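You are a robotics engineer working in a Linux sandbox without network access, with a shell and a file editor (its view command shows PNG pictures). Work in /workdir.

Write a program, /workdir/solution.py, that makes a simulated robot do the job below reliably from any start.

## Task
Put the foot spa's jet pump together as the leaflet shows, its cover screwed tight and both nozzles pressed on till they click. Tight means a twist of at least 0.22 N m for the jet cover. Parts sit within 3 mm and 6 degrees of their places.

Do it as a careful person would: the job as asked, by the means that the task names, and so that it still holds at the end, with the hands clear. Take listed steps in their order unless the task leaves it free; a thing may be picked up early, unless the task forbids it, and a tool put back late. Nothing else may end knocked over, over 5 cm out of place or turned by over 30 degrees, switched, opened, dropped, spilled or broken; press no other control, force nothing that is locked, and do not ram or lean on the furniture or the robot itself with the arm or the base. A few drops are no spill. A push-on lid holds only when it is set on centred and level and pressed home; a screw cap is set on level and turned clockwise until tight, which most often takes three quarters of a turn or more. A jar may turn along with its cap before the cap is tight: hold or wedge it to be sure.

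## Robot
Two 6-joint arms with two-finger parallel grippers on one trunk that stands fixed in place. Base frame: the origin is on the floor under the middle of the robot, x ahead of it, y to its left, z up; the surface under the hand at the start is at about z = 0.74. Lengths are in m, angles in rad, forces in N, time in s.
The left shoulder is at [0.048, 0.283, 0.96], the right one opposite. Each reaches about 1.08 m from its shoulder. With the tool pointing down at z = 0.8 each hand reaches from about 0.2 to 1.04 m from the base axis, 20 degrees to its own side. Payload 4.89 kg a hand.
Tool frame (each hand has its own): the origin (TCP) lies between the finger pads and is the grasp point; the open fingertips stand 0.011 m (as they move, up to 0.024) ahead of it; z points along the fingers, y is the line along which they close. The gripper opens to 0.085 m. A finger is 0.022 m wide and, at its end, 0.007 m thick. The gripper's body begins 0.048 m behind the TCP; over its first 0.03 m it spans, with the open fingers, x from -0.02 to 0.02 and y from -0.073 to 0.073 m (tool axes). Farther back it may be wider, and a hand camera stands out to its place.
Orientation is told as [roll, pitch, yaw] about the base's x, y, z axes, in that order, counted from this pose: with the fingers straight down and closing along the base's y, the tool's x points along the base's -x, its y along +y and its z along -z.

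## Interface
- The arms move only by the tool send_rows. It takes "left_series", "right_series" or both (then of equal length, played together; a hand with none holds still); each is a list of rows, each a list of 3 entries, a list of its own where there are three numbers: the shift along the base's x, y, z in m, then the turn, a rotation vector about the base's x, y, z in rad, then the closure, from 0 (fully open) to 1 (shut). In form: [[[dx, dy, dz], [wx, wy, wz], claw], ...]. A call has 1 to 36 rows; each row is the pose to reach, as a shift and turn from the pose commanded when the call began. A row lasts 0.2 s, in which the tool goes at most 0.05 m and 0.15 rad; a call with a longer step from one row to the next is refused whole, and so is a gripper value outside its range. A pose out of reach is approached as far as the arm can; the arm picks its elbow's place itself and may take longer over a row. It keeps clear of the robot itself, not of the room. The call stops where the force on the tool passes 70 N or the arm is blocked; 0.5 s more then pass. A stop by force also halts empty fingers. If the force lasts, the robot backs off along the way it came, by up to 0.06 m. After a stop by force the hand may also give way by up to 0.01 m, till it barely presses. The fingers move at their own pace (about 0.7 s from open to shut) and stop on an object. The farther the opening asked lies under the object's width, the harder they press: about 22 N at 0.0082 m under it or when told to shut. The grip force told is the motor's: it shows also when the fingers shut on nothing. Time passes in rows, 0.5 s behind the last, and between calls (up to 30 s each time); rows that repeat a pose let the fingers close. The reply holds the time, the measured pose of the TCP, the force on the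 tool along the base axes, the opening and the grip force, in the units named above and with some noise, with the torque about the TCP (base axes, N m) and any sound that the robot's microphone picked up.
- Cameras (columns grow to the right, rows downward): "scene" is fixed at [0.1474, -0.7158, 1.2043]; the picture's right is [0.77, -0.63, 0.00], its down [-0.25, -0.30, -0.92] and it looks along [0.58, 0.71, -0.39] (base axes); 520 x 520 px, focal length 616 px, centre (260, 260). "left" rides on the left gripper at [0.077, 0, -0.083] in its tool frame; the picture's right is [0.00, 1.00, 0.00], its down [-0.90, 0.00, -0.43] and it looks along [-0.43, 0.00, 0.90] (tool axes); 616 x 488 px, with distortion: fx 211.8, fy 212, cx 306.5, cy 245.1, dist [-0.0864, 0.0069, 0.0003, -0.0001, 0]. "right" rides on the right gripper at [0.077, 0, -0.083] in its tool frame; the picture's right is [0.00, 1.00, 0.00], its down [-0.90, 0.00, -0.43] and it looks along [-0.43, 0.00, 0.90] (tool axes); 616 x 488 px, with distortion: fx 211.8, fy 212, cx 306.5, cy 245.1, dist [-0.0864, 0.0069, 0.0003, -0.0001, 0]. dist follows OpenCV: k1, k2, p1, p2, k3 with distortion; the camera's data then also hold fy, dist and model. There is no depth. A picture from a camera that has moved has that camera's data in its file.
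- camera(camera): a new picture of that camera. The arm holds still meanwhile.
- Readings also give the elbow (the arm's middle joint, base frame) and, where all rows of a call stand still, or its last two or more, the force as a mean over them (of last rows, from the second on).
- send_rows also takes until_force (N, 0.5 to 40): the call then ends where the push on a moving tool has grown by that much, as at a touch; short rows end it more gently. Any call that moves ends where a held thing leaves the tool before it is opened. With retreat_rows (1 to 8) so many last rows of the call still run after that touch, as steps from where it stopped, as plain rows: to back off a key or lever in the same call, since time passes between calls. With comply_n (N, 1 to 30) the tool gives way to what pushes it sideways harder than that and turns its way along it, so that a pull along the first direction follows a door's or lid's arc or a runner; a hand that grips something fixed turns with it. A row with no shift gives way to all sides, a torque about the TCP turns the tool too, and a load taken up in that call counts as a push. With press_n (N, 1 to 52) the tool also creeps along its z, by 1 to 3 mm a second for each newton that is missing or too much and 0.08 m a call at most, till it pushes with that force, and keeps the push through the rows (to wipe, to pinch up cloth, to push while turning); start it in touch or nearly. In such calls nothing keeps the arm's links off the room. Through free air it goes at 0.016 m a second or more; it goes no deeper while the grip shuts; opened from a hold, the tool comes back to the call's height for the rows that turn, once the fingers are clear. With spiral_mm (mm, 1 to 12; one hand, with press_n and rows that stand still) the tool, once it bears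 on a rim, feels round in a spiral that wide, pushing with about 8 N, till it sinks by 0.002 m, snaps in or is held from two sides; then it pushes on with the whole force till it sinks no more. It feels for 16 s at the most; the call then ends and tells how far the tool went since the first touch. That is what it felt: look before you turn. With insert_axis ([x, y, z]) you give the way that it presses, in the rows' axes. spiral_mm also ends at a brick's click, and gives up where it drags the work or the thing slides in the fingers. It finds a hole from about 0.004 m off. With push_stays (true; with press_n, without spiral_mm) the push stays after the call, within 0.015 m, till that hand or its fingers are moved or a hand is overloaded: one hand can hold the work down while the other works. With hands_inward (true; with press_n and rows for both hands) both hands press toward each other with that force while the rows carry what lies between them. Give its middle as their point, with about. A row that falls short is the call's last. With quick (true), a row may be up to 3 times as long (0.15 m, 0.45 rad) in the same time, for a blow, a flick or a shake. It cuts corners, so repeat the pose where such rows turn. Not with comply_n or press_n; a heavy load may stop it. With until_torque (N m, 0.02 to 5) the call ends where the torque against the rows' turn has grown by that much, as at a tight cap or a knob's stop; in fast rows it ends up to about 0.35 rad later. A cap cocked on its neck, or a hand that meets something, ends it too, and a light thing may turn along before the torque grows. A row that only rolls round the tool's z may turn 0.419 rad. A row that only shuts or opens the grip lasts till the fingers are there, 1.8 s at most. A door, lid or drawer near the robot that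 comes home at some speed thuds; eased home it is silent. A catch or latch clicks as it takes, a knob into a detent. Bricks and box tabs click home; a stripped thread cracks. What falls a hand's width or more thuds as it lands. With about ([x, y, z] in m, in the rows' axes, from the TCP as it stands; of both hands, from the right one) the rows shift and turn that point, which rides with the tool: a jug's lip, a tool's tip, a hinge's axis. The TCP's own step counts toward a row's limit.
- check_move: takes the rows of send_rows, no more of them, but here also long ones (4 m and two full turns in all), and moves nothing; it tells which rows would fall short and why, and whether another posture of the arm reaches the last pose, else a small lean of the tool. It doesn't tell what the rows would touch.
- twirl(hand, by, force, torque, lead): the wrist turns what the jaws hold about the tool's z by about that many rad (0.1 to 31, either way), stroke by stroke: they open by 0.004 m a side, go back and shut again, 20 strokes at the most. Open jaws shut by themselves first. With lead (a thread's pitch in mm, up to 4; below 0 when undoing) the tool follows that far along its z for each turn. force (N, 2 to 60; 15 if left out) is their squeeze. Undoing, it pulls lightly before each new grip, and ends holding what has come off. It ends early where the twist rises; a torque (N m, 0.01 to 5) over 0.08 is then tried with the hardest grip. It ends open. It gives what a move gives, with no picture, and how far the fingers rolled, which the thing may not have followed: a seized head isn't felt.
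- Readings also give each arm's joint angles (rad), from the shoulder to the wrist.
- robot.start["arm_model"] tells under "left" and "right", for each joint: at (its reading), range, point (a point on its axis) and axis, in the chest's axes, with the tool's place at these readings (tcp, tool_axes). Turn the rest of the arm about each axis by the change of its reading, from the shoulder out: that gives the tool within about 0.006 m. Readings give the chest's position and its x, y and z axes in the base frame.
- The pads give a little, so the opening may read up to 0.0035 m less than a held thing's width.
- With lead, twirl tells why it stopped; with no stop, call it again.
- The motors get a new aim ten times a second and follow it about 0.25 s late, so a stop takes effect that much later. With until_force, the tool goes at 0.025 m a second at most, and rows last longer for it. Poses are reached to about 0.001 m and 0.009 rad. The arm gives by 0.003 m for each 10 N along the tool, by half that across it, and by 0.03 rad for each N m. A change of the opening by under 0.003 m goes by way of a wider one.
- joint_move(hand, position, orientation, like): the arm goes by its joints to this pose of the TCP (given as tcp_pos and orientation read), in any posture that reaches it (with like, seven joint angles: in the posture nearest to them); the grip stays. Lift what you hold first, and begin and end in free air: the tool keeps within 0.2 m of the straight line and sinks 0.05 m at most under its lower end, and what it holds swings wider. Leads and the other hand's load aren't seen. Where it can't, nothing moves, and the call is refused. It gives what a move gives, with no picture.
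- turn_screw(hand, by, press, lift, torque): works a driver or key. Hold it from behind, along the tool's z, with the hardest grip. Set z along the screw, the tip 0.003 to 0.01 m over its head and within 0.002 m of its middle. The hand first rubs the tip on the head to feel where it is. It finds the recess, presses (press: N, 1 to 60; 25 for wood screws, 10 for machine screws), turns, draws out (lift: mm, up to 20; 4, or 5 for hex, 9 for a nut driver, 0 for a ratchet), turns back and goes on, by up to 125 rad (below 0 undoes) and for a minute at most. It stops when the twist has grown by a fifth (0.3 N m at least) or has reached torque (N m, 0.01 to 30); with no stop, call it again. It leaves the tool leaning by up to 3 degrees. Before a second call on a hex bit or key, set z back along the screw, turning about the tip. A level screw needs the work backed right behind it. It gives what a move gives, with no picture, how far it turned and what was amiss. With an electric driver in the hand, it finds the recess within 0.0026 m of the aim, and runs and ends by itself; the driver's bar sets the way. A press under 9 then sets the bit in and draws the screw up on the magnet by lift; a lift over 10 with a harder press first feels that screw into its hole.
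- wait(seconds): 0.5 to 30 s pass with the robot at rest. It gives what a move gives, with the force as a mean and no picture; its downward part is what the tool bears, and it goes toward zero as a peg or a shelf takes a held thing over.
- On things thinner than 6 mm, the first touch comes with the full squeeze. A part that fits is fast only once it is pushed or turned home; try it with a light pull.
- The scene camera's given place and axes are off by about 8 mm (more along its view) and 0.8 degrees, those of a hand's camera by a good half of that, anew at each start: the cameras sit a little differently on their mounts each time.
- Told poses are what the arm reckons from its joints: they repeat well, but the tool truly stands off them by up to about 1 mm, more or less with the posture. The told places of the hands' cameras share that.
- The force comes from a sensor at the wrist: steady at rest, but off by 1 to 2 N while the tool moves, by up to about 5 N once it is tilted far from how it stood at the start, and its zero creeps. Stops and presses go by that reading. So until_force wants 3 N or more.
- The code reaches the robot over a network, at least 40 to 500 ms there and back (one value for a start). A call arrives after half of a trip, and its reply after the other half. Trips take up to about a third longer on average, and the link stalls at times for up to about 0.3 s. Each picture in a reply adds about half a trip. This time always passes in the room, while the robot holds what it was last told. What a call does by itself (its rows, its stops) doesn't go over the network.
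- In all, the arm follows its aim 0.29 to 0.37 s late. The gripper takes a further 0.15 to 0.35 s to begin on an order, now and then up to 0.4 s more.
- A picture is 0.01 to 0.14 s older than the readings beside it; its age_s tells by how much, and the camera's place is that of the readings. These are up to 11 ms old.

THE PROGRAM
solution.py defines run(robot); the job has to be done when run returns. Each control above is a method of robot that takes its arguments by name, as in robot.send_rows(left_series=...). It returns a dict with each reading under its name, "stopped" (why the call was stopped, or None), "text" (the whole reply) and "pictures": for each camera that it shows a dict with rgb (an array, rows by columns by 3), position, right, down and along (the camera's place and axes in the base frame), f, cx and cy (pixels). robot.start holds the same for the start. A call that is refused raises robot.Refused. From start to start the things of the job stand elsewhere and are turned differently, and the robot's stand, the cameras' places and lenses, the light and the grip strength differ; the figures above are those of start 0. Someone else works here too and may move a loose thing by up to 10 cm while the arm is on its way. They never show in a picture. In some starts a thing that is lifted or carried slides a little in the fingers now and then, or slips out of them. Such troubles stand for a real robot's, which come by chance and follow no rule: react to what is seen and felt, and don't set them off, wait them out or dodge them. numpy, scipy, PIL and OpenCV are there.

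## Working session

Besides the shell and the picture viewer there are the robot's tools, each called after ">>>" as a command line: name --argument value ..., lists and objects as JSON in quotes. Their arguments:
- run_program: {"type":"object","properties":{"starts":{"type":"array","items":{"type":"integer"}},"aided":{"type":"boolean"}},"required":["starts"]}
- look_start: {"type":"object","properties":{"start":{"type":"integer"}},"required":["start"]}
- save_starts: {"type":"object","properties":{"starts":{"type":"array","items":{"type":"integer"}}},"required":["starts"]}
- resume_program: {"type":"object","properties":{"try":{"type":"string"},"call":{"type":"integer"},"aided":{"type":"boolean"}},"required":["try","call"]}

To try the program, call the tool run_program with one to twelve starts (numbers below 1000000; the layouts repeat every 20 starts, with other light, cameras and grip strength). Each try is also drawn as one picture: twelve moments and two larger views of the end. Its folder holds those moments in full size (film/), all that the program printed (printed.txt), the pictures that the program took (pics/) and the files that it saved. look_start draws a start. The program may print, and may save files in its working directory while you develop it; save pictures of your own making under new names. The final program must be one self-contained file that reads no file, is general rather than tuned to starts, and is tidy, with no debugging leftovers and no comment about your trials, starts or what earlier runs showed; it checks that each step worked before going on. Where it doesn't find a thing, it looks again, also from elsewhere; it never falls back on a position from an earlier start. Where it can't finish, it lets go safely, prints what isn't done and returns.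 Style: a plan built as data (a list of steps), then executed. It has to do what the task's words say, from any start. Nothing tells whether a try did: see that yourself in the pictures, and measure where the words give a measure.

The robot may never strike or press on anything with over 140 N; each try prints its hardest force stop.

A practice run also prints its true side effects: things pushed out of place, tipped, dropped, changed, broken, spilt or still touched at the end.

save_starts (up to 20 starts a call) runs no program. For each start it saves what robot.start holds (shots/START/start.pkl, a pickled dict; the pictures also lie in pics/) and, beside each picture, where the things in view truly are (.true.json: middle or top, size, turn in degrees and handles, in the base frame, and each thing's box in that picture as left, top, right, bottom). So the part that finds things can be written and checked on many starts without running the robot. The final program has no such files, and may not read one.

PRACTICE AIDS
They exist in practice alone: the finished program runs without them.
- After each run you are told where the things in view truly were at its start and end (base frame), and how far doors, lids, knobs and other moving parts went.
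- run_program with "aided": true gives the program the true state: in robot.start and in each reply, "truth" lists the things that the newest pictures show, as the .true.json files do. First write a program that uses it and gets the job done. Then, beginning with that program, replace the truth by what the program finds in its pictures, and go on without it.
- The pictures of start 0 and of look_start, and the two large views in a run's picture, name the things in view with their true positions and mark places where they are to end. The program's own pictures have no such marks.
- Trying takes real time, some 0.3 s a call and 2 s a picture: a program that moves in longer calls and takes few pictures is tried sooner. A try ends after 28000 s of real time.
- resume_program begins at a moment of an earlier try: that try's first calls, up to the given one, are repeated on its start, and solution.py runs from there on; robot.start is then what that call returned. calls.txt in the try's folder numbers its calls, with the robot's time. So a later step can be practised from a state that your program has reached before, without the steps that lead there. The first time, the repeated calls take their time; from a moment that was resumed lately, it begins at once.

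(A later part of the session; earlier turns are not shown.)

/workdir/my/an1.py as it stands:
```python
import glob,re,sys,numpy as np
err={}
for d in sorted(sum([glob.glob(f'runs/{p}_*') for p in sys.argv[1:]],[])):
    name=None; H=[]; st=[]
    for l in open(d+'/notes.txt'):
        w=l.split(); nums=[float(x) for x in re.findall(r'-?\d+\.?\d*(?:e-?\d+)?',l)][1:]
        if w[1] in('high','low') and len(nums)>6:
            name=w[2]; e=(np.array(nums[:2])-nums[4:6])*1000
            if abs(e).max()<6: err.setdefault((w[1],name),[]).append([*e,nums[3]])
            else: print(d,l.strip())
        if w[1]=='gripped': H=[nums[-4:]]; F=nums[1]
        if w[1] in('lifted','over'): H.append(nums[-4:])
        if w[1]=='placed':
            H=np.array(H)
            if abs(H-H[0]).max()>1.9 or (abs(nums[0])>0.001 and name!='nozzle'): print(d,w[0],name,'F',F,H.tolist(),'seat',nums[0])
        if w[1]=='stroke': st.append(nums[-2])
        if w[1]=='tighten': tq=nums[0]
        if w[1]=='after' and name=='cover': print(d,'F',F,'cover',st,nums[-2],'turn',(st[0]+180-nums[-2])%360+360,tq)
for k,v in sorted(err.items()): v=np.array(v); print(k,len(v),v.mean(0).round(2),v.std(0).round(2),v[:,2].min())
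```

>>> run_program --starts '[12,13,14,15,16,17,18,19,20,21,22,30]' --aided true

```text
start 12: the program ran to its end; ended at 395 s after 212 calls; force stops 0; side effects: none; picture: runs/011_start12/film.png
truly, at the start (base frame, m): ceramic shaft middle [0.554, 0.19, 0.765], turned -111.0 degrees; thrust bush middle [0.789, 0.152, 0.744], turned 139.0 degrees; impeller middle [0.68, -0.046, 0.751], turned 68.0 degrees; hair screen middle [0.807, -0.048, 0.748], turned -59.0 degrees; jet cover middle [0.505, 0.045, 0.754], turned -70.0 degrees; jet nozzle middle [0.436, -0.08, 0.749], turned 66.0 degrees; jet nozzle middle [0.668, -0.23, 0.749], turned 82.0 degrees; drying block middle [0.554, 0.19, 0.749], turned -111.0 degrees
truly, at the end (base frame, m): jet cover middle [0.657, 0.06, 0.853], turned -101.0 degrees; jet nozzle middle [0.664, 0.095, 0.86], turned 8.0 degrees; jet nozzle middle [0.65, 0.024, 0.86], turned 153.0 degrees; drying block middle [0.554, 0.19, 0.749], turned -111.0 degrees; leaflet middle [0.981, 0.06, 0.873], turned -90.0 degrees

start 13: the program ran to its end; ended at 295 s after 210 calls; force stops 0; side effects: none; picture: runs/011_start13/film.png
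truly, at the start (base frame, m): ceramic shaft middle [0.586, 0.163, 0.765], turned -121.0 degrees; thrust bush middle [0.739, 0.24, 0.744], turned 170.0 degrees; impeller middle [0.853, 0.292, 0.751], turned -41.0 degrees; hair screen middle [0.826, 0.048, 0.748], turned 126.0 degrees; jet cover middle [0.805, -0.212, 0.754], turned 106.0 degrees; jet nozzle middle [0.595, -0.084, 0.749], turned -109.0 degrees; jet nozzle middle [0.615, 0.006, 0.749], turned -153.0 degrees; drying block middle [0.586, 0.163, 0.749], turned -121.0 degrees
truly, at the end (base frame, m): jet cover middle [0.707, 0.11, 0.853], turned 130.0 degrees; jet nozzle middle [0.73, 0.082, 0.86], turned -125.0 degrees; jet nozzle middle [0.684, 0.137, 0.86], turned -153.0 degrees; drying block middle [0.586, 0.163, 0.749], turned -121.0 degrees; leaflet middle [1.033, 0.098, 0.873], turned -90.0 degrees

start 14: the program ran to its end; ended at 326 s after 210 calls; force stops 0; side effects: none; picture: runs/011_start14/film.png
truly, at the start (base frame, m): ceramic shaft middle [0.76, 0.224, 0.765], turned -80.0 degrees; thrust bush middle [0.717, 0.297, 0.744], turned -89.0 degrees; impeller middle [0.89, 0.282, 0.751], turned 7.0 degrees; hair screen middle [0.669, -0.248, 0.748], turned 44.0 degrees; jet cover middle [0.837, -0.133, 0.754], turned -165.0 degrees; jet nozzle middle [0.878, -0.233, 0.749], turned -122.0 degrees; jet nozzle middle [0.695, -0.104, 0.749], turned -85.0 degrees; drying block middle [0.76, 0.224, 0.749], turned -80.0 degrees
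truly, at the end (base frame, m): jet cover middle [0.707, 0.06, 0.853], turned 128.0 degrees; jet nozzle middle [0.729, 0.031, 0.86], turned -177.0 degrees; jet nozzle middle [0.685, 0.088, 0.86], turned -109.0 degrees; drying block middle [0.76, 0.224, 0.749], turned -80.0 degrees; leaflet middle [1.031, 0.06, 0.873], turned -90.0 degrees

start 15: the program ran to its end; ended at 316 s after 212 calls; force stops 0; side effects: none; picture: runs/011_start15/film.png
truly, at the start (base frame, m): ceramic shaft middle [0.701, 0.143, 0.765], turned -55.0 degrees; thrust bush middle [0.587, 0.13, 0.744], turned -81.0 degrees; impeller middle [0.728, 0.26, 0.751], turned 175.0 degrees; hair screen middle [0.654, -0.179, 0.748], turned -165.0 degrees; jet cover middle [0.802, -0.087, 0.754], turned -18.0 degrees; jet nozzle middle [0.743, -0.245, 0.749], turned 51.0 degrees; jet nozzle middle [0.57, -0.039, 0.749], turned 14.0 degrees; drying block middle [0.701, 0.143, 0.749], turned -55.0 degrees
truly, at the end (base frame, m): jet cover middle [0.707, 0.01, 0.853], turned 122.0 degrees; jet nozzle middle [0.726, -0.021, 0.86], turned -9.0 degrees; jet nozzle middle [0.688, 0.04, 0.86], turned -12.0 degrees; drying block middle [0.701, 0.143, 0.749], turned -55.0 degrees; leaflet middle [1.001, 0.027, 0.873], turned -86.0 degrees

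start 16: the program ran to its end; ended at 360 s after 211 calls; force stops 0; side effects: none; picture: runs/011_start16/film.png
truly, at the start (base frame, m): ceramic shaft middle [0.519, 0.191, 0.765], turned -93.0 degrees; thrust bush middle [0.673, 0.26, 0.744], turned -14.0 degrees; impeller middle [0.701, 0.398, 0.751], turned 128.0 degrees; hair screen middle [0.457, -0.029, 0.748], turned 114.0 degrees; jet cover middle [0.864, -0.177, 0.754], turned -139.0 degrees; jet nozzle middle [0.813, 0.044, 0.749], turned -21.0 degrees; jet nozzle middle [0.581, -0.269, 0.749], turned 135.0 degrees; drying block middle [0.519, 0.191, 0.749], turned -93.0 degrees; leaflet middle [0.98, 0.149, 0.873], turned -91.0 degrees
truly, at the end (base frame, m): jet cover middle [0.657, 0.06, 0.853], turned 128.0 degrees; jet nozzle middle [0.679, 0.031, 0.86], turned -25.0 degrees; jet nozzle middle [0.635, 0.088, 0.86], turned 80.0 degrees; drying block middle [0.519, 0.191, 0.749], turned -93.0 degrees; leaflet middle [0.98, 0.149, 0.873], turned -91.0 degrees

start 17: the program ran to its end; ended at 243 s after 149 calls; force stops 0; side effects: none; picture: runs/011_start17/film.png
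truly, at the start (base frame, m): ceramic shaft middle [0.698, 0.225, 0.765], turned -54.0 degrees; thrust bush middle [0.913, 0.288, 0.744], turned -48.0 degrees; impeller middle [0.785, -0.082, 0.751], turned -16.0 degrees; hair screen middle [0.937, -0.081, 0.748], turned 105.0 degrees; jet cover middle [0.787, -0.205, 0.754], turned -139.0 degrees; jet nozzle middle [0.935, 0.133, 0.749], turned 166.0 degrees; jet nozzle middle [0.752, -0.319, 0.749], turned 155.0 degrees; drying block middle [0.698, 0.225, 0.749], turned -54.0 degrees
truly, at the end (base frame, m): ceramic shaft middle [0.807, 0.06, 0.818], turned -65.0 degrees; impeller middle [0.807, 0.06, 0.829], turned -7.0 degrees; hair screen middle [0.937, -0.081, 0.748], turned 105.0 degrees; jet cover middle [0.807, 0.06, 0.853], turned 123.0 degrees; jet nozzle middle [0.935, 0.133, 0.749], turned 166.0 degrees; jet nozzle middle [0.752, -0.319, 0.749], turned 155.0 degrees; drying block middle [0.698, 0.225, 0.749], turned -54.0 degrees; leaflet middle [1.099, 0.122, 0.873], turned -90.0 degrees

start 18: the program ran to its end; ended at 312 s after 212 calls; force stops 0; side effects: none; picture: runs/011_start18/film.png
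truly, at the start (base frame, m): ceramic shaft middle [0.791, 0.161, 0.765], turned -68.0 degrees; thrust bush middle [0.546, 0.028, 0.744], turned 72.0 degrees; impeller middle [0.674, 0.266, 0.751], turned 126.0 degrees; hair screen middle [0.732, -0.241, 0.748], turned 132.0 degrees; jet cover middle [0.57, -0.171, 0.754], turned 120.0 degrees; jet nozzle middle [0.829, -0.018, 0.749], turned -57.0 degrees; jet nozzle middle [0.626, -0.044, 0.749], turned 87.0 degrees; drying block middle [0.791, 0.161, 0.749], turned -68.0 degrees
truly, at the end (base frame, m): jet cover middle [0.707, 0.06, 0.853], turned 79.0 degrees; jet nozzle middle [0.714, 0.095, 0.86], turned 5.0 degrees; jet nozzle middle [0.7, 0.024, 0.86], turned 13.0 degrees; drying block middle [0.791, 0.162, 0.749], turned -68.0 degrees; leaflet middle [0.963, 0.082, 0.873], turned -91.0 degrees

start 19: the program ran to its end; ended at 319 s after 186 calls; force stops 0; side effects: none; picture: runs/011_start19/film.png
truly, at the start (base frame, m): ceramic shaft middle [0.591, 0.265, 0.765], turned -103.0 degrees; thrust bush middle [0.767, 0.346, 0.744], turned -25.0 degrees; impeller middle [0.778, 0.474, 0.751], turned 96.0 degrees; hair screen middle [0.841, 0.214, 0.748], turned -170.0 degrees; jet cover middle [0.71, -0.017, 0.754], turned 52.0 degrees; jet nozzle middle [0.886, -0.173, 0.749], turned 58.0 degrees; jet nozzle middle [0.832, -0.052, 0.749], turned 85.0 degrees; drying block middle [0.591, 0.265, 0.749], turned -103.0 degrees
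truly, at the end (base frame, m): jet cover middle [0.707, 0.16, 0.853], turned -93.0 degrees; jet nozzle middle [0.886, -0.173, 0.749], turned 58.0 degrees; jet nozzle middle [0.705, 0.124, 0.86], turned 19.0 degrees; drying block middle [0.591, 0.265, 0.749], turned -103.0 degrees; leaflet middle [1.031, 0.16, 0.873], turned -90.0 degrees

start 20: the program ran to its end; ended at 305 s after 192 calls; force stops 0; side effects: none; picture: runs/011_start20/film.png
truly, at the start (base frame, m): ceramic shaft middle [0.705, 0.116, 0.765], turned -80.0 degrees; thrust bush middle [0.683, 0.189, 0.744], turned 89.0 degrees; impeller middle [0.812, 0.211, 0.751], turned 168.0 degrees; hair screen middle [0.897, 0.035, 0.748], turned -107.0 degrees; jet cover middle [0.674, -0.395, 0.754], turned -150.0 degrees; jet nozzle middle [0.813, -0.164, 0.749], turned -127.0 degrees; jet nozzle middle [0.756, -0.108, 0.749], turned -92.0 degrees; drying block middle [0.705, 0.116, 0.749], turned -80.0 degrees
truly, at the end (base frame, m): ceramic shaft middle [0.757, 0.01, 0.818], turned -87.0 degrees; impeller middle [0.757, 0.01, 0.829], turned 152.0 degrees; hair screen middle [0.897, 0.035, 0.748], turned -107.0 degrees; jet cover middle [0.757, 0.01, 0.853], turned 125.0 degrees; jet nozzle middle [0.777, -0.02, 0.86], turned 168.0 degrees; jet nozzle middle [0.737, 0.039, 0.86], turned -169.0 degrees; drying block middle [0.705, 0.116, 0.749], turned -80.0 degrees; leaflet middle [1.076, 0.006, 0.873], turned -91.0 degrees

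start 21: the program ran to its end; ended at 343 s after 217 calls; force stops 0; side effects: none; picture: runs/011_start21/film.png
truly, at the start (base frame, m): ceramic shaft middle [0.546, 0.113, 0.765], turned -98.0 degrees; thrust bush middle [0.607, 0.38, 0.744], turned 48.0 degrees; impeller middle [0.784, 0.25, 0.751], turned -108.0 degrees; hair screen middle [0.659, -0.134, 0.748], turned -138.0 degrees; jet cover middle [0.695, -0.304, 0.754], turned 173.0 degrees; jet nozzle middle [0.529, -0.254, 0.749], turned -89.0 degrees; jet nozzle middle [0.749, -0.095, 0.749], turned -107.0 degrees; drying block middle [0.546, 0.113, 0.749], turned -98.0 degrees
truly, at the end (base frame, m): jet cover middle [0.657, 0.06, 0.853], turned 128.0 degrees; jet nozzle middle [0.635, 0.088, 0.86], turned -96.0 degrees; jet nozzle middle [0.679, 0.031, 0.86], turned -160.0 degrees; drying block middle [0.546, 0.113, 0.749], turned -98.0 degrees; leaflet middle [0.969, 0.04, 0.873], turned -93.0 degrees

start 22: the program ran to its end; ended at 389 s after 210 calls; force stops 0; side effects: none; picture: runs/011_start22/film.png
truly, at the start (base frame, m): ceramic shaft middle [0.775, 0.241, 0.765], turned -74.0 degrees; thrust bush middle [0.894, 0.065, 0.744], turned 30.0 degrees; impeller middle [0.607, 0.105, 0.751], turned 168.0 degrees; hair screen middle [0.64, -0.012, 0.748], turned 5.0 degrees; jet cover middle [0.856, -0.073, 0.754], turned 43.0 degrees; jet nozzle middle [0.733, -0.084, 0.749], turned 26.0 degrees; jet nozzle middle [0.792, -0.215, 0.749], turned 108.0 degrees; drying block middle [0.775, 0.241, 0.749], turned -74.0 degrees
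truly, at the end (base frame, m): jet cover middle [0.757, 0.06, 0.853], turned -55.0 degrees; jet nozzle middle [0.737, 0.089, 0.86], turned -2.0 degrees; jet nozzle middle [0.778, 0.03, 0.86], turned 48.0 degrees; drying block middle [0.775, 0.241, 0.749], turned -74.0 degrees; leaflet middle [1.081, 0.06, 0.873], turned -90.0 degrees

start 30: the program ran to its end; ended at 319 s after 217 calls; force stops 0; side effects: none; picture: runs/011_start30/film.png
truly, at the start (base frame, m): ceramic shaft middle [0.695, 0.174, 0.765], turned -62.0 degrees; thrust bush middle [0.737, 0.314, 0.744], turned 98.0 degrees; impeller middle [0.787, 0.259, 0.751], turned -93.0 degrees; hair screen middle [0.846, 0.064, 0.748], turned 54.0 degrees; jet cover middle [0.594, -0.276, 0.754], turned -153.0 degrees; jet nozzle middle [0.837, -0.264, 0.749], turned 173.0 degrees; jet nozzle middle [0.849, -0.073, 0.749], turned -123.0 degrees; drying block middle [0.695, 0.174, 0.749], turned -62.0 degrees
truly, at the end (base frame, m): impeller middle [0.707, 0.06, 0.829], turned -120.0 degrees; hair screen middle [0.707, 0.06, 0.85], turned 85.0 degrees; jet cover middle [0.707, 0.06, 0.853], turned 126.0 degrees; jet nozzle middle [0.728, 0.03, 0.86], turned 116.0 degrees; jet nozzle middle [0.686, 0.089, 0.86], turned 149.0 degrees; drying block middle [0.695, 0.174, 0.749], turned -62.0 degrees; leaflet middle [1.028, 0.038, 0.873], turned -88.0 degrees
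```

```bash
cd /workdir; for d in runs/011_*; do grep -H -A1 -E "TROUBLE|early|thud" $d/notes.txt | cut -c1-320; done; python3 my/an1.py 011 | grep -v "'high'" | sed 's/cover \[.*turn//'; grep -h -A1 pressed runs/011_*/notes.txt | grep after | awk '{printf "%s %s;", $5,$7}'
```

```text
runs/011_start17/notes.txt:103 TROUBLE screen reach
runs/011_start17/notes.txt-107 high cover [0.7878 -0.2052 0.74] 0.9792 ((0.787 -0.205 0.754) -139 0)
--
runs/011_start17/notes.txt:149 TROUBLE nozzle reach
runs/011_start17/notes.txt:149 TROUBLE nozzle reach
runs/011_start17/notes.txt-149 cpu 6.801
runs/011_start19/notes.txt:163 TROUBLE nozzle reach
runs/011_start19/notes.txt-166 high nozzle [0.832 -0.0526 0.74] 0.7797 ((0.832 -0.052 0.749) 85 0)
runs/011_start20/notes.txt:96 TROUBLE screen reach
runs/011_start20/notes.txt-100 high cover [0.675 -0.3951 0.74] 1 ((0.674 -0.395 0.754) -150 0)
runs/011_start12 F 39.7  530.0 0.37
runs/011_start13 F 40.0  530.0 0.35
runs/011_start14 F 42.7  529.0 0.36
runs/011_start15 F 36.3  532.0 0.36
runs/011_start16 90 impeller F 44.8 [[-0.5, -0.9, -28.5, 0.0], [-0.3, -0.6, -28.9, 0.0], [-0.0, -0.2, -30.4, 0.0]] seat 0.0018
runs/011_start16 F 43.8  531.0 0.34
runs/011_start17 57 low bush [0.9141 0.2897 0.74] 0 ((0.88 0.368 0.744) -67 0)
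runs/011_start17 F 36.7  531.0 0.34
runs/011_start18 113 screen F 32.2 [[-0.2, -0.8, -21.2, 0.0], [0.5, -0.7, -21.7, 0.0], [0.9, -0.7, -21.6, 0.0]] seat 0.0056
runs/011_start18 F 32.0  531.0 0.36
runs/011_start19 F 36.8  532.0 0.35
runs/011_start20 F 22.4  528.0 0.25
runs/011_start21 46 shaft F 40.3 [[0.7, 0.0, -29.2, 1.0], [0.4, -0.5, -28.5, 0.0], [-0.1, -0.4, -29.3, 1.0]] seat 0.0091
runs/011_start21 57 low bush [0.6091 0.3833 0.74] 0 ((0.652 0.328 0.744) 46 0)
runs/011_start21 F 40.9  530.0 0.35
runs/011_start22 F 40.3  529.0 0.34
runs/011_start30 79 low impeller [0.7884 0.2612 0.74] 0 ((0.709 0.277 0.751) -102 0)
runs/011_start30 F 22.3  531.0 0.37
('low', 'bush') 12 [-0.13 -0.26  1.  ] [0.33 0.47 0.  ] 1.0
('low', 'cover') 12 [0.21 0.07 0.89] [0.6  0.57 0.05] 0.8085
('low', 'impeller') 12 [-0.33  0.1   0.85] [0.46 0.44 0.04] 0.7833
('low', 'nozzle') 21 [0.06 0.07 0.99] [0.45 0.46 0.02] 0.918
('low', 'screen') 10 [-0.15 -0.04  0.83] [0.51 0.47 0.06] 0.7407
('low', 'shaft') 12 [-0.16  0.18  0.96] [0.54 0.54 0.06] 0.7959
0.86) 0);0.86) 0);0.86) 0);0.86) 1);0.86) 0);0.86) 2);0.86) 0);0.86) 0);0.86) 1);0.86) 0);0.86) 0);0.86) 1);0.86) 0);0.86) 0);0.86) 0);0.86) 0);0.86) 0);0.86) 0);0.86) 0);0.86) 1);0.86) 1);
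```

```bash
cd /workdir && ls && cat src/a_vision.py
```

```text
my
pics
runs
shots
solution.py
src
start0
"""Assembles the foot spa's jet pump as its leaflet shows.

Shaft, thrust bush, impeller and hair screen go into the housing, the cover is screwed on
tight, and a nozzle is snapped onto each of its spouts. The job is the list PLAN at the end.
"""
from dataclasses import dataclass

import cv2
import numpy as np
from scipy.ndimage import gaussian_filter1d
from scipy.optimize import least_squares
from scipy.spatial.transform import Rotation

MM = 0.001
UP = np.array([0.0, 0.0, 1.0])

# ---------------------------------------------------------------- the bench and the kit

TABLE_Z = 0.740
BENCH = (0.32, 1.10, -0.62, 0.70)   # x and y limits of the area that is searched
RIM_Z = TABLE_Z + 0.107             # the housing's rim
SPOUT_ARM = 0.036                   # from the cover's axis to a spout's
SPOUT_TOP = 0.021                   # above the cover's foot


@dataclass(frozen=True)
class Edge:
    """A visible edge of a round thing. Lengths are in mm, from the middle of its foot."""
    span: str           # "all", "far" or "near" arc of a circle, or a cylinder's "sides"
    radius: float
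    height: float
    channel: str        # see View.channel
    step: float         # how much higher the channel is inside the edge than outside
    top: float = 0.0    # where "sides" end


RIM_EDGES = (Edge("far", 43.7, 0, "cream", 0.12), Edge("all", 39.8, 0, "light", -0.15))

# ---------------------------------------------------------------- pictures

CHANNELS = {"light": (1 / 3, 1 / 3, 1 / 3), "red": (1, -1, 0), "blue": (-1, 0, 1),
            "grey": (0.5, -1, 0.5), "cream": (1, -0.25, -0.75)}


def unit(v):
    return v / np.maximum(np.linalg.norm(v, axis=-1, keepdims=True), 1e-12)


def at(xy, z):
    return np.array([xy[0], xy[1], z], float)


def heading(angle):
    return np.stack([np.cos(angle), np.sin(angle), np.zeros_like(angle, float)], -1)


def around(count):
    return np.arange(count) * 2 * np.pi / count


def wrap(angle, period=2 * np.pi):
    return (angle + period / 2) % period - period / 2


def apart(a, b):
    """Level distance."""
    return np.linalg.norm(np.asarray(a)[..., :2] - np.asarray(b)[..., :2], axis=-1)


def tip_length(gap):
    """How far the fingertips stand ahead of the TCP."""
    return np.sqrt(0.057 ** 2 - (gap / 2 - 0.0055) ** 2) - 0.0329


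class View:
    """A hand camera's picture. The mount is the camera's offset from the TCP and its turn."""

    def __init__(self, picture, tcp, turn, gap, mount):
        self.told_axes = np.stack([picture[k] for k in ("right", "down", "along")], 1)
        self.tcp, self.turn, self.gap = np.array(tcp), turn, gap
        self.focal = np.array([picture["f"], picture.get("fy", picture["f"])])
        self.middle = np.array([picture["cx"], picture["cy"]])
        self.dist = np.array(picture.get("dist", np.zeros(5)), float)
        self.set_mount(mount)
        rgb = cv2.GaussianBlur(np.asarray(picture["rgb"], np.float32), (0, 0), 0.6)
        self.colour = rgb / self._table_colour(rgb)

    def set_mount(self, mount):
        self.eye = self.tcp + self.told_axes @ mount[:3]
        self.axes = self.told_axes @ Rotation.from_rotvec(mount[3:]).as_matrix()

    def _table_colour(self, rgb):
        x, y = np.meshgrid(np.arange(0.35, 0.95, 0.01), self.eye[1] + np.arange(-0.35, 0.35, 0.01))
        seen = self.sample(rgb, np.stack([x, y, np.full_like(x, TABLE_Z)], -1)).reshape(-1, 3)
        seen = seen[np.isfinite(seen).all(1)]
        if len(seen) < 100:
            seen = rgb[::8, ::8].reshape(-1, 3)
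        green = seen[:, 1] - (seen[:, 0] + seen[:, 2]) / 2
        return np.maximum(np.median(seen[green >= np.percentile(green, 50)], 0), 5)

    def channel(self, name):
        """A mix of the colours, in which the table is 1 for "light" and 0 for the others."""
        return self.colour @ np.array(CHANNELS[name], np.float32)

    def project(self, points):
        p = (points - self.eye) @ self.axes
        depth = np.maximum(p[..., 2], 1e-6)
        x, y = p[..., 0] / depth, p[..., 1] / depth
        k1, k2, p1, p2, k3 = self.dist
        r2 = np.minimum(x * x + y * y, 9.0)
        gain = 1 + r2 * (k1 + r2 * (k2 + r2 * k3))
        bent = np.stack([x * gain + 2 * p1 * x * y + p2 * (r2 + 2 * x * x),
                         y * gain + 2 * p2 * x * y + p1 * (r2 + 2 * y * y)], -1)
        return np.clip(self.middle + self.focal * bent, -5000, 5000)

    def hidden(self, points):
        """Whether the camera's own gripper is in the way of these points."""
        axes = self.turn.as_matrix()
        eye, rays = (self.eye - self.tcp) @ axes, (points - self.eye) @ axes
        cross = eye + rays * (-0.012 - eye[0]) / np.maximum(rays[..., :1], 1e-6)
        beside = 1.35 * abs(cross[..., 1]) > self.gap / 2 - 0.005
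        return (cross[..., 2] > -tip_length(self.gap) - 0.003) & (beside | (cross[..., 2] > 0.035))

    @staticmethod
    def lookup(image, pixels):
        """The image at a 2-D array of pixels; NaN outside it."""
        return cv2.remap(image, pixels.astype(np.float32), None, cv2.INTER_LINEAR,
                         borderValue=(np.nan,) * 3)

    def sample(self, image, points):
        return self.lookup(image, self.project(points))


# ---------------------------------------------------------------- finding things roughly

MAP_STEP = 0.002


@dataclass(frozen=True)
class Patch:
    """How a thing shows from afar: the least of its colour mixes steps between two radii (mm)."""
    mixes: tuple
    step: float
    inner: float
    outer: float
    height: float


BLUE, RED, CREAM = ((-1, 0, 1),), ((1, -1, 0), (1, 0, -1)), ((1, 0, -1), (0, 1, 0))
GREY, BLACK = ((1.5, -1.5, 0), (0, -1, 1)), ((-1, 0, 0), (0, -1, 0), (0, 0, -1))
PATCHES = {
    "housing": Patch(CREAM, 0.12, 34, 58, 88),
    "block": Patch(BLUE, 0.25, 28.5, 47, 14),
    "bush": Patch(RED, 0.35, 6, 17, 6),
    "impeller": Patch(BLUE, 0.25, 20, 30, 7),
    "screen": Patch(GREY, 0.06, 34, 45, 2),
    "cover": Patch(GREY, 0.08, 44, 56, 8),
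    "nozzle": Patch(BLACK, 0.45, 3, 17, 14),
}


def spot(view, name):
    """Places on the bench that look like this thing, as (score, xy), the best first."""
    patch = PATCHES[name]
    xs, ys = np.arange(*BENCH[:2], MAP_STEP), np.arange(*BENCH[2:], MAP_STEP)
    x, y = np.meshgrid(xs, ys, indexing="ij")
    points = np.stack([x, y, np.full_like(x, TABLE_Z + patch.height * MM)], -1)
    pixels = view.project(points)
    pixels[view.hidden(points) | (apart(points, view.eye) > 1.7 * (view.eye[2] - TABLE_Z))] = -9
    pad = 32

    def chart(image):
        return np.pad(view.lookup(image, pixels), pad, constant_values=np.nan)

    def ring(image, radius):
        shifts = pad + np.rint(heading(around(24))[:, :2] * radius * MM / MAP_STEP).astype(int)
        return np.stack([image[i:i + len(xs), j:j + len(ys)] for i, j in shifts])

    light = view.channel("light")
    tint = np.maximum(abs(view.channel("grey")), abs(view.channel("blue")) / 2) / (light + 0.02)
    table = np.clip((0.15 - tint) / 0.06, 0, 1) * (light > 0.4)
    values = chart((view.colour @ np.array(patch.mixes, np.float32).T).min(2))
    steps = np.clip((ring(values, patch.inner) - ring(values, patch.outer)) / patch.step, 0, 1)
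    steps *= 0.4 + 0.6 * ring(chart(table.astype(np.float32)), patch.outer)
    score = cv2.GaussianBlur(np.nan_to_num(steps).mean(0), (0, 0), 1.0)
    found = []
    while len(found) < 5 and score.max() > 0.3:
        i, j = np.unravel_index(score.argmax(), score.shape)
        found.append((float(score[i, j]), np.array([xs[i], ys[j]])))
        score[np.hypot(x - xs[i], y - ys[j]) < patch.outer * MM] = 0
    return found


# ---------------------------------------------------------------- measuring things closely

class Outline:
    """Points on a round thing's visible edges, relative to the middle of its foot."""

    def __init__(self, view, edges, foot, axis=UP):
        self.view = view
        self.images = {e.channel: view.channel(e.channel) for e in edges}
        sight = foot - view.eye
        away = sight - axis * (sight @ axis) + 1e-9
        reach = np.linalg.norm(away)
        away = away / reach
        across = np.cross(axis, away)
        points, normals, owners = [], [], []
        for index, edge in enumerate(edges):
            radius = edge.radius * MM
            limb = np.arccos(-min(1.0, radius / reach))     # where the wall turns into view
            if edge.span == "sides":
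                heights = np.tile(np.arange(edge.height, edge.top, 1.2), 2)
                angles = np.repeat([limb, -limb], len(heights) // 2)
            else:
                angles = wrap(around(int(np.clip(6 * edge.radius, 24, 96))))
                if edge.span != "all":
                    angles = angles[(abs(angles) <= limb) == (edge.span == "far")]
                heights = np.full(len(angles), edge.height)
            outward = np.outer(np.cos(angles), away) + np.outer(np.sin(angles), across)
            points.append(radius * outward + np.outer(heights * MM, axis))
            normals.append(outward)
            owners += [index] * len(angles)
        self.points, self.normals = np.vstack(points), np.vstack(normals)
        self.owners = np.array(owners)
        self.steps = np.array([edges[i].step for i in owners])
        self.channels = np.array([edges[i].channel for i in owners])
        along = np.where(np.array([edges[i].span == "sides" for i in owners])[:, None],
                         axis, np.cross(axis, self.normals))
        pixels = view.project(foot + self.points)
        tangent = unit(view.project(foot + self.points + along * 1e-4) - pixels)
        self.outward = tangent[:, ::-1] * [1, -1]           # the edges' normals in the picture
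        moved = view.project(foot + self.points + self.normals * 1e-4) - pixels
        self.outward *= np.sign((moved * self.outward).sum(1))[:, None]

    def _values(self, pixels):
        """Each point's own channel at its row of pixels, in units of its step."""
        values = np.zeros(pixels.shape[:2])
        for name, image in self.images.items():
            rows = self.channels == name
            if rows.any():
                values[rows] = self.view.lookup(image, pixels[rows])
        return values / self.steps[:, None]

    def match(self, feet):
        """How well (up to 1) the edges show for each of these places."""
        pixels = self.view.project(self.points[:, None] + feet[None])
        out = 1.5 * self.outward[:, None]
        steps = self._values(pixels - out) - self._values(pixels + out)
        return np.nan_to_num(np.tanh(1.5 * steps)).mean(0)

    def trace(self, points, width):
        """Finds the edges within so many pixels of these points; returns the share found."""
        offsets = np.arange(-width - 1, width + 1.01, 0.25)
        pixels = self.view.project(points)
        values = self._values(pixels[:, None] + offsets[:, None] * self.outward[:, None])
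        slope = np.nan_to_num(-4 * gaussian_filter1d(values, 2.0, axis=1, order=1, mode="nearest"))
        rows, k = np.arange(len(points)), slope[:, 4:-4].argmax(1) + 4
        before, peak, after = slope[rows, k - 1], slope[rows, k], slope[rows, k + 1]
        self.found = (peak >= before) & (peak >= after) & (peak > 0.1)
        shift = offsets[k] + 0.125 * (before - after) / np.minimum(before - 2 * peak + after, -1e-9)
        self.traced = pixels + np.where(self.found, shift, 0)[:, None] * self.outward
        return self.found.mean()

    def misses(self, points):
        """Pixels by which these points lie outside the traced edges."""
        return ((self.view.project(points) - self.traced) * self.outward).sum(1)[self.found]

    def agreement(self, points):
        return (abs(self.misses(points)) < 0.8).sum() / len(points)


def grid(*spans):
    """All shifts within the (half width, step) given for x, y and z."""
    axes = [np.arange(-half, half + step / 2, step) for half, step in spans]
    return np.stack(np.meshgrid(*axes), -1).reshape(-1, 3)


def measure(view, edges, foot, within, rise=0.0):
    """Fits an upright thing near this place; its height is free only if rise is given.

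    Returns the middle of its foot and the share of its outline that agrees.
    """
    step = np.linalg.norm(foot - view.eye) / view.focal[0] * 1.3
    feet = foot + grid((within, step), (within, step), (rise, 0.003))
    foot = feet[Outline(view, edges, foot).match(feet).argmax()]
    outline = Outline(view, edges, foot)
    free = np.eye(3)[:3 if rise else 2] * MM
    for width in (2.5, 1.5):
        if outline.trace(foot + outline.points, width) < 0.2:
            return foot, 0.0
        fit = least_squares(lambda q: outline.misses(foot + q @ free + outline.points),
                            np.zeros(len(free)), loss="soft_l1", f_scale=0.5)
        foot = foot + fit.x @ free
    return foot, outline.agreement(foot + outline.points)


def fit_housing(views, rims, mount):
    """Fits the camera's mount and the housing's axis to its rim, seen near `rims` in each view."""
    outlines = [Outline(view, RIM_EDGES, rim) for view, rim in zip(views, rims)]
    for outline, rim in zip(outlines, rims):
        outline.trace(rim + outline.points, 2.0)
    start = at(np.mean(rims, 0), RIM_Z)

    def rim_points(q, outline):
        outline.view.set_mount(mount + q[:6] * MM)
        wider = q[8:][outline.owners, None] * MM * outline.normals
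        return start + at(q[6:8] * MM, 0) + outline.points + wider

    def misses(q):
        expected = np.r_[q[:3] / 8, q[3:6] / 12, q[8:] / 0.1]
        return np.concatenate([o.misses(rim_points(q, o)) for o in outlines] + [expected])

    q = least_squares(misses, np.zeros(10)).x
    for outline in outlines:
        outline.trace(rim_points(q, outline), 1.5)
    q = least_squares(misses, q, loss="soft_l1", f_scale=0.3).x
    agreement = min(o.agreement(rim_points(q, o)) for o in outlines)
    return mount + q[:6] * MM, start[:2] + q[6:8] * MM, agreement
```

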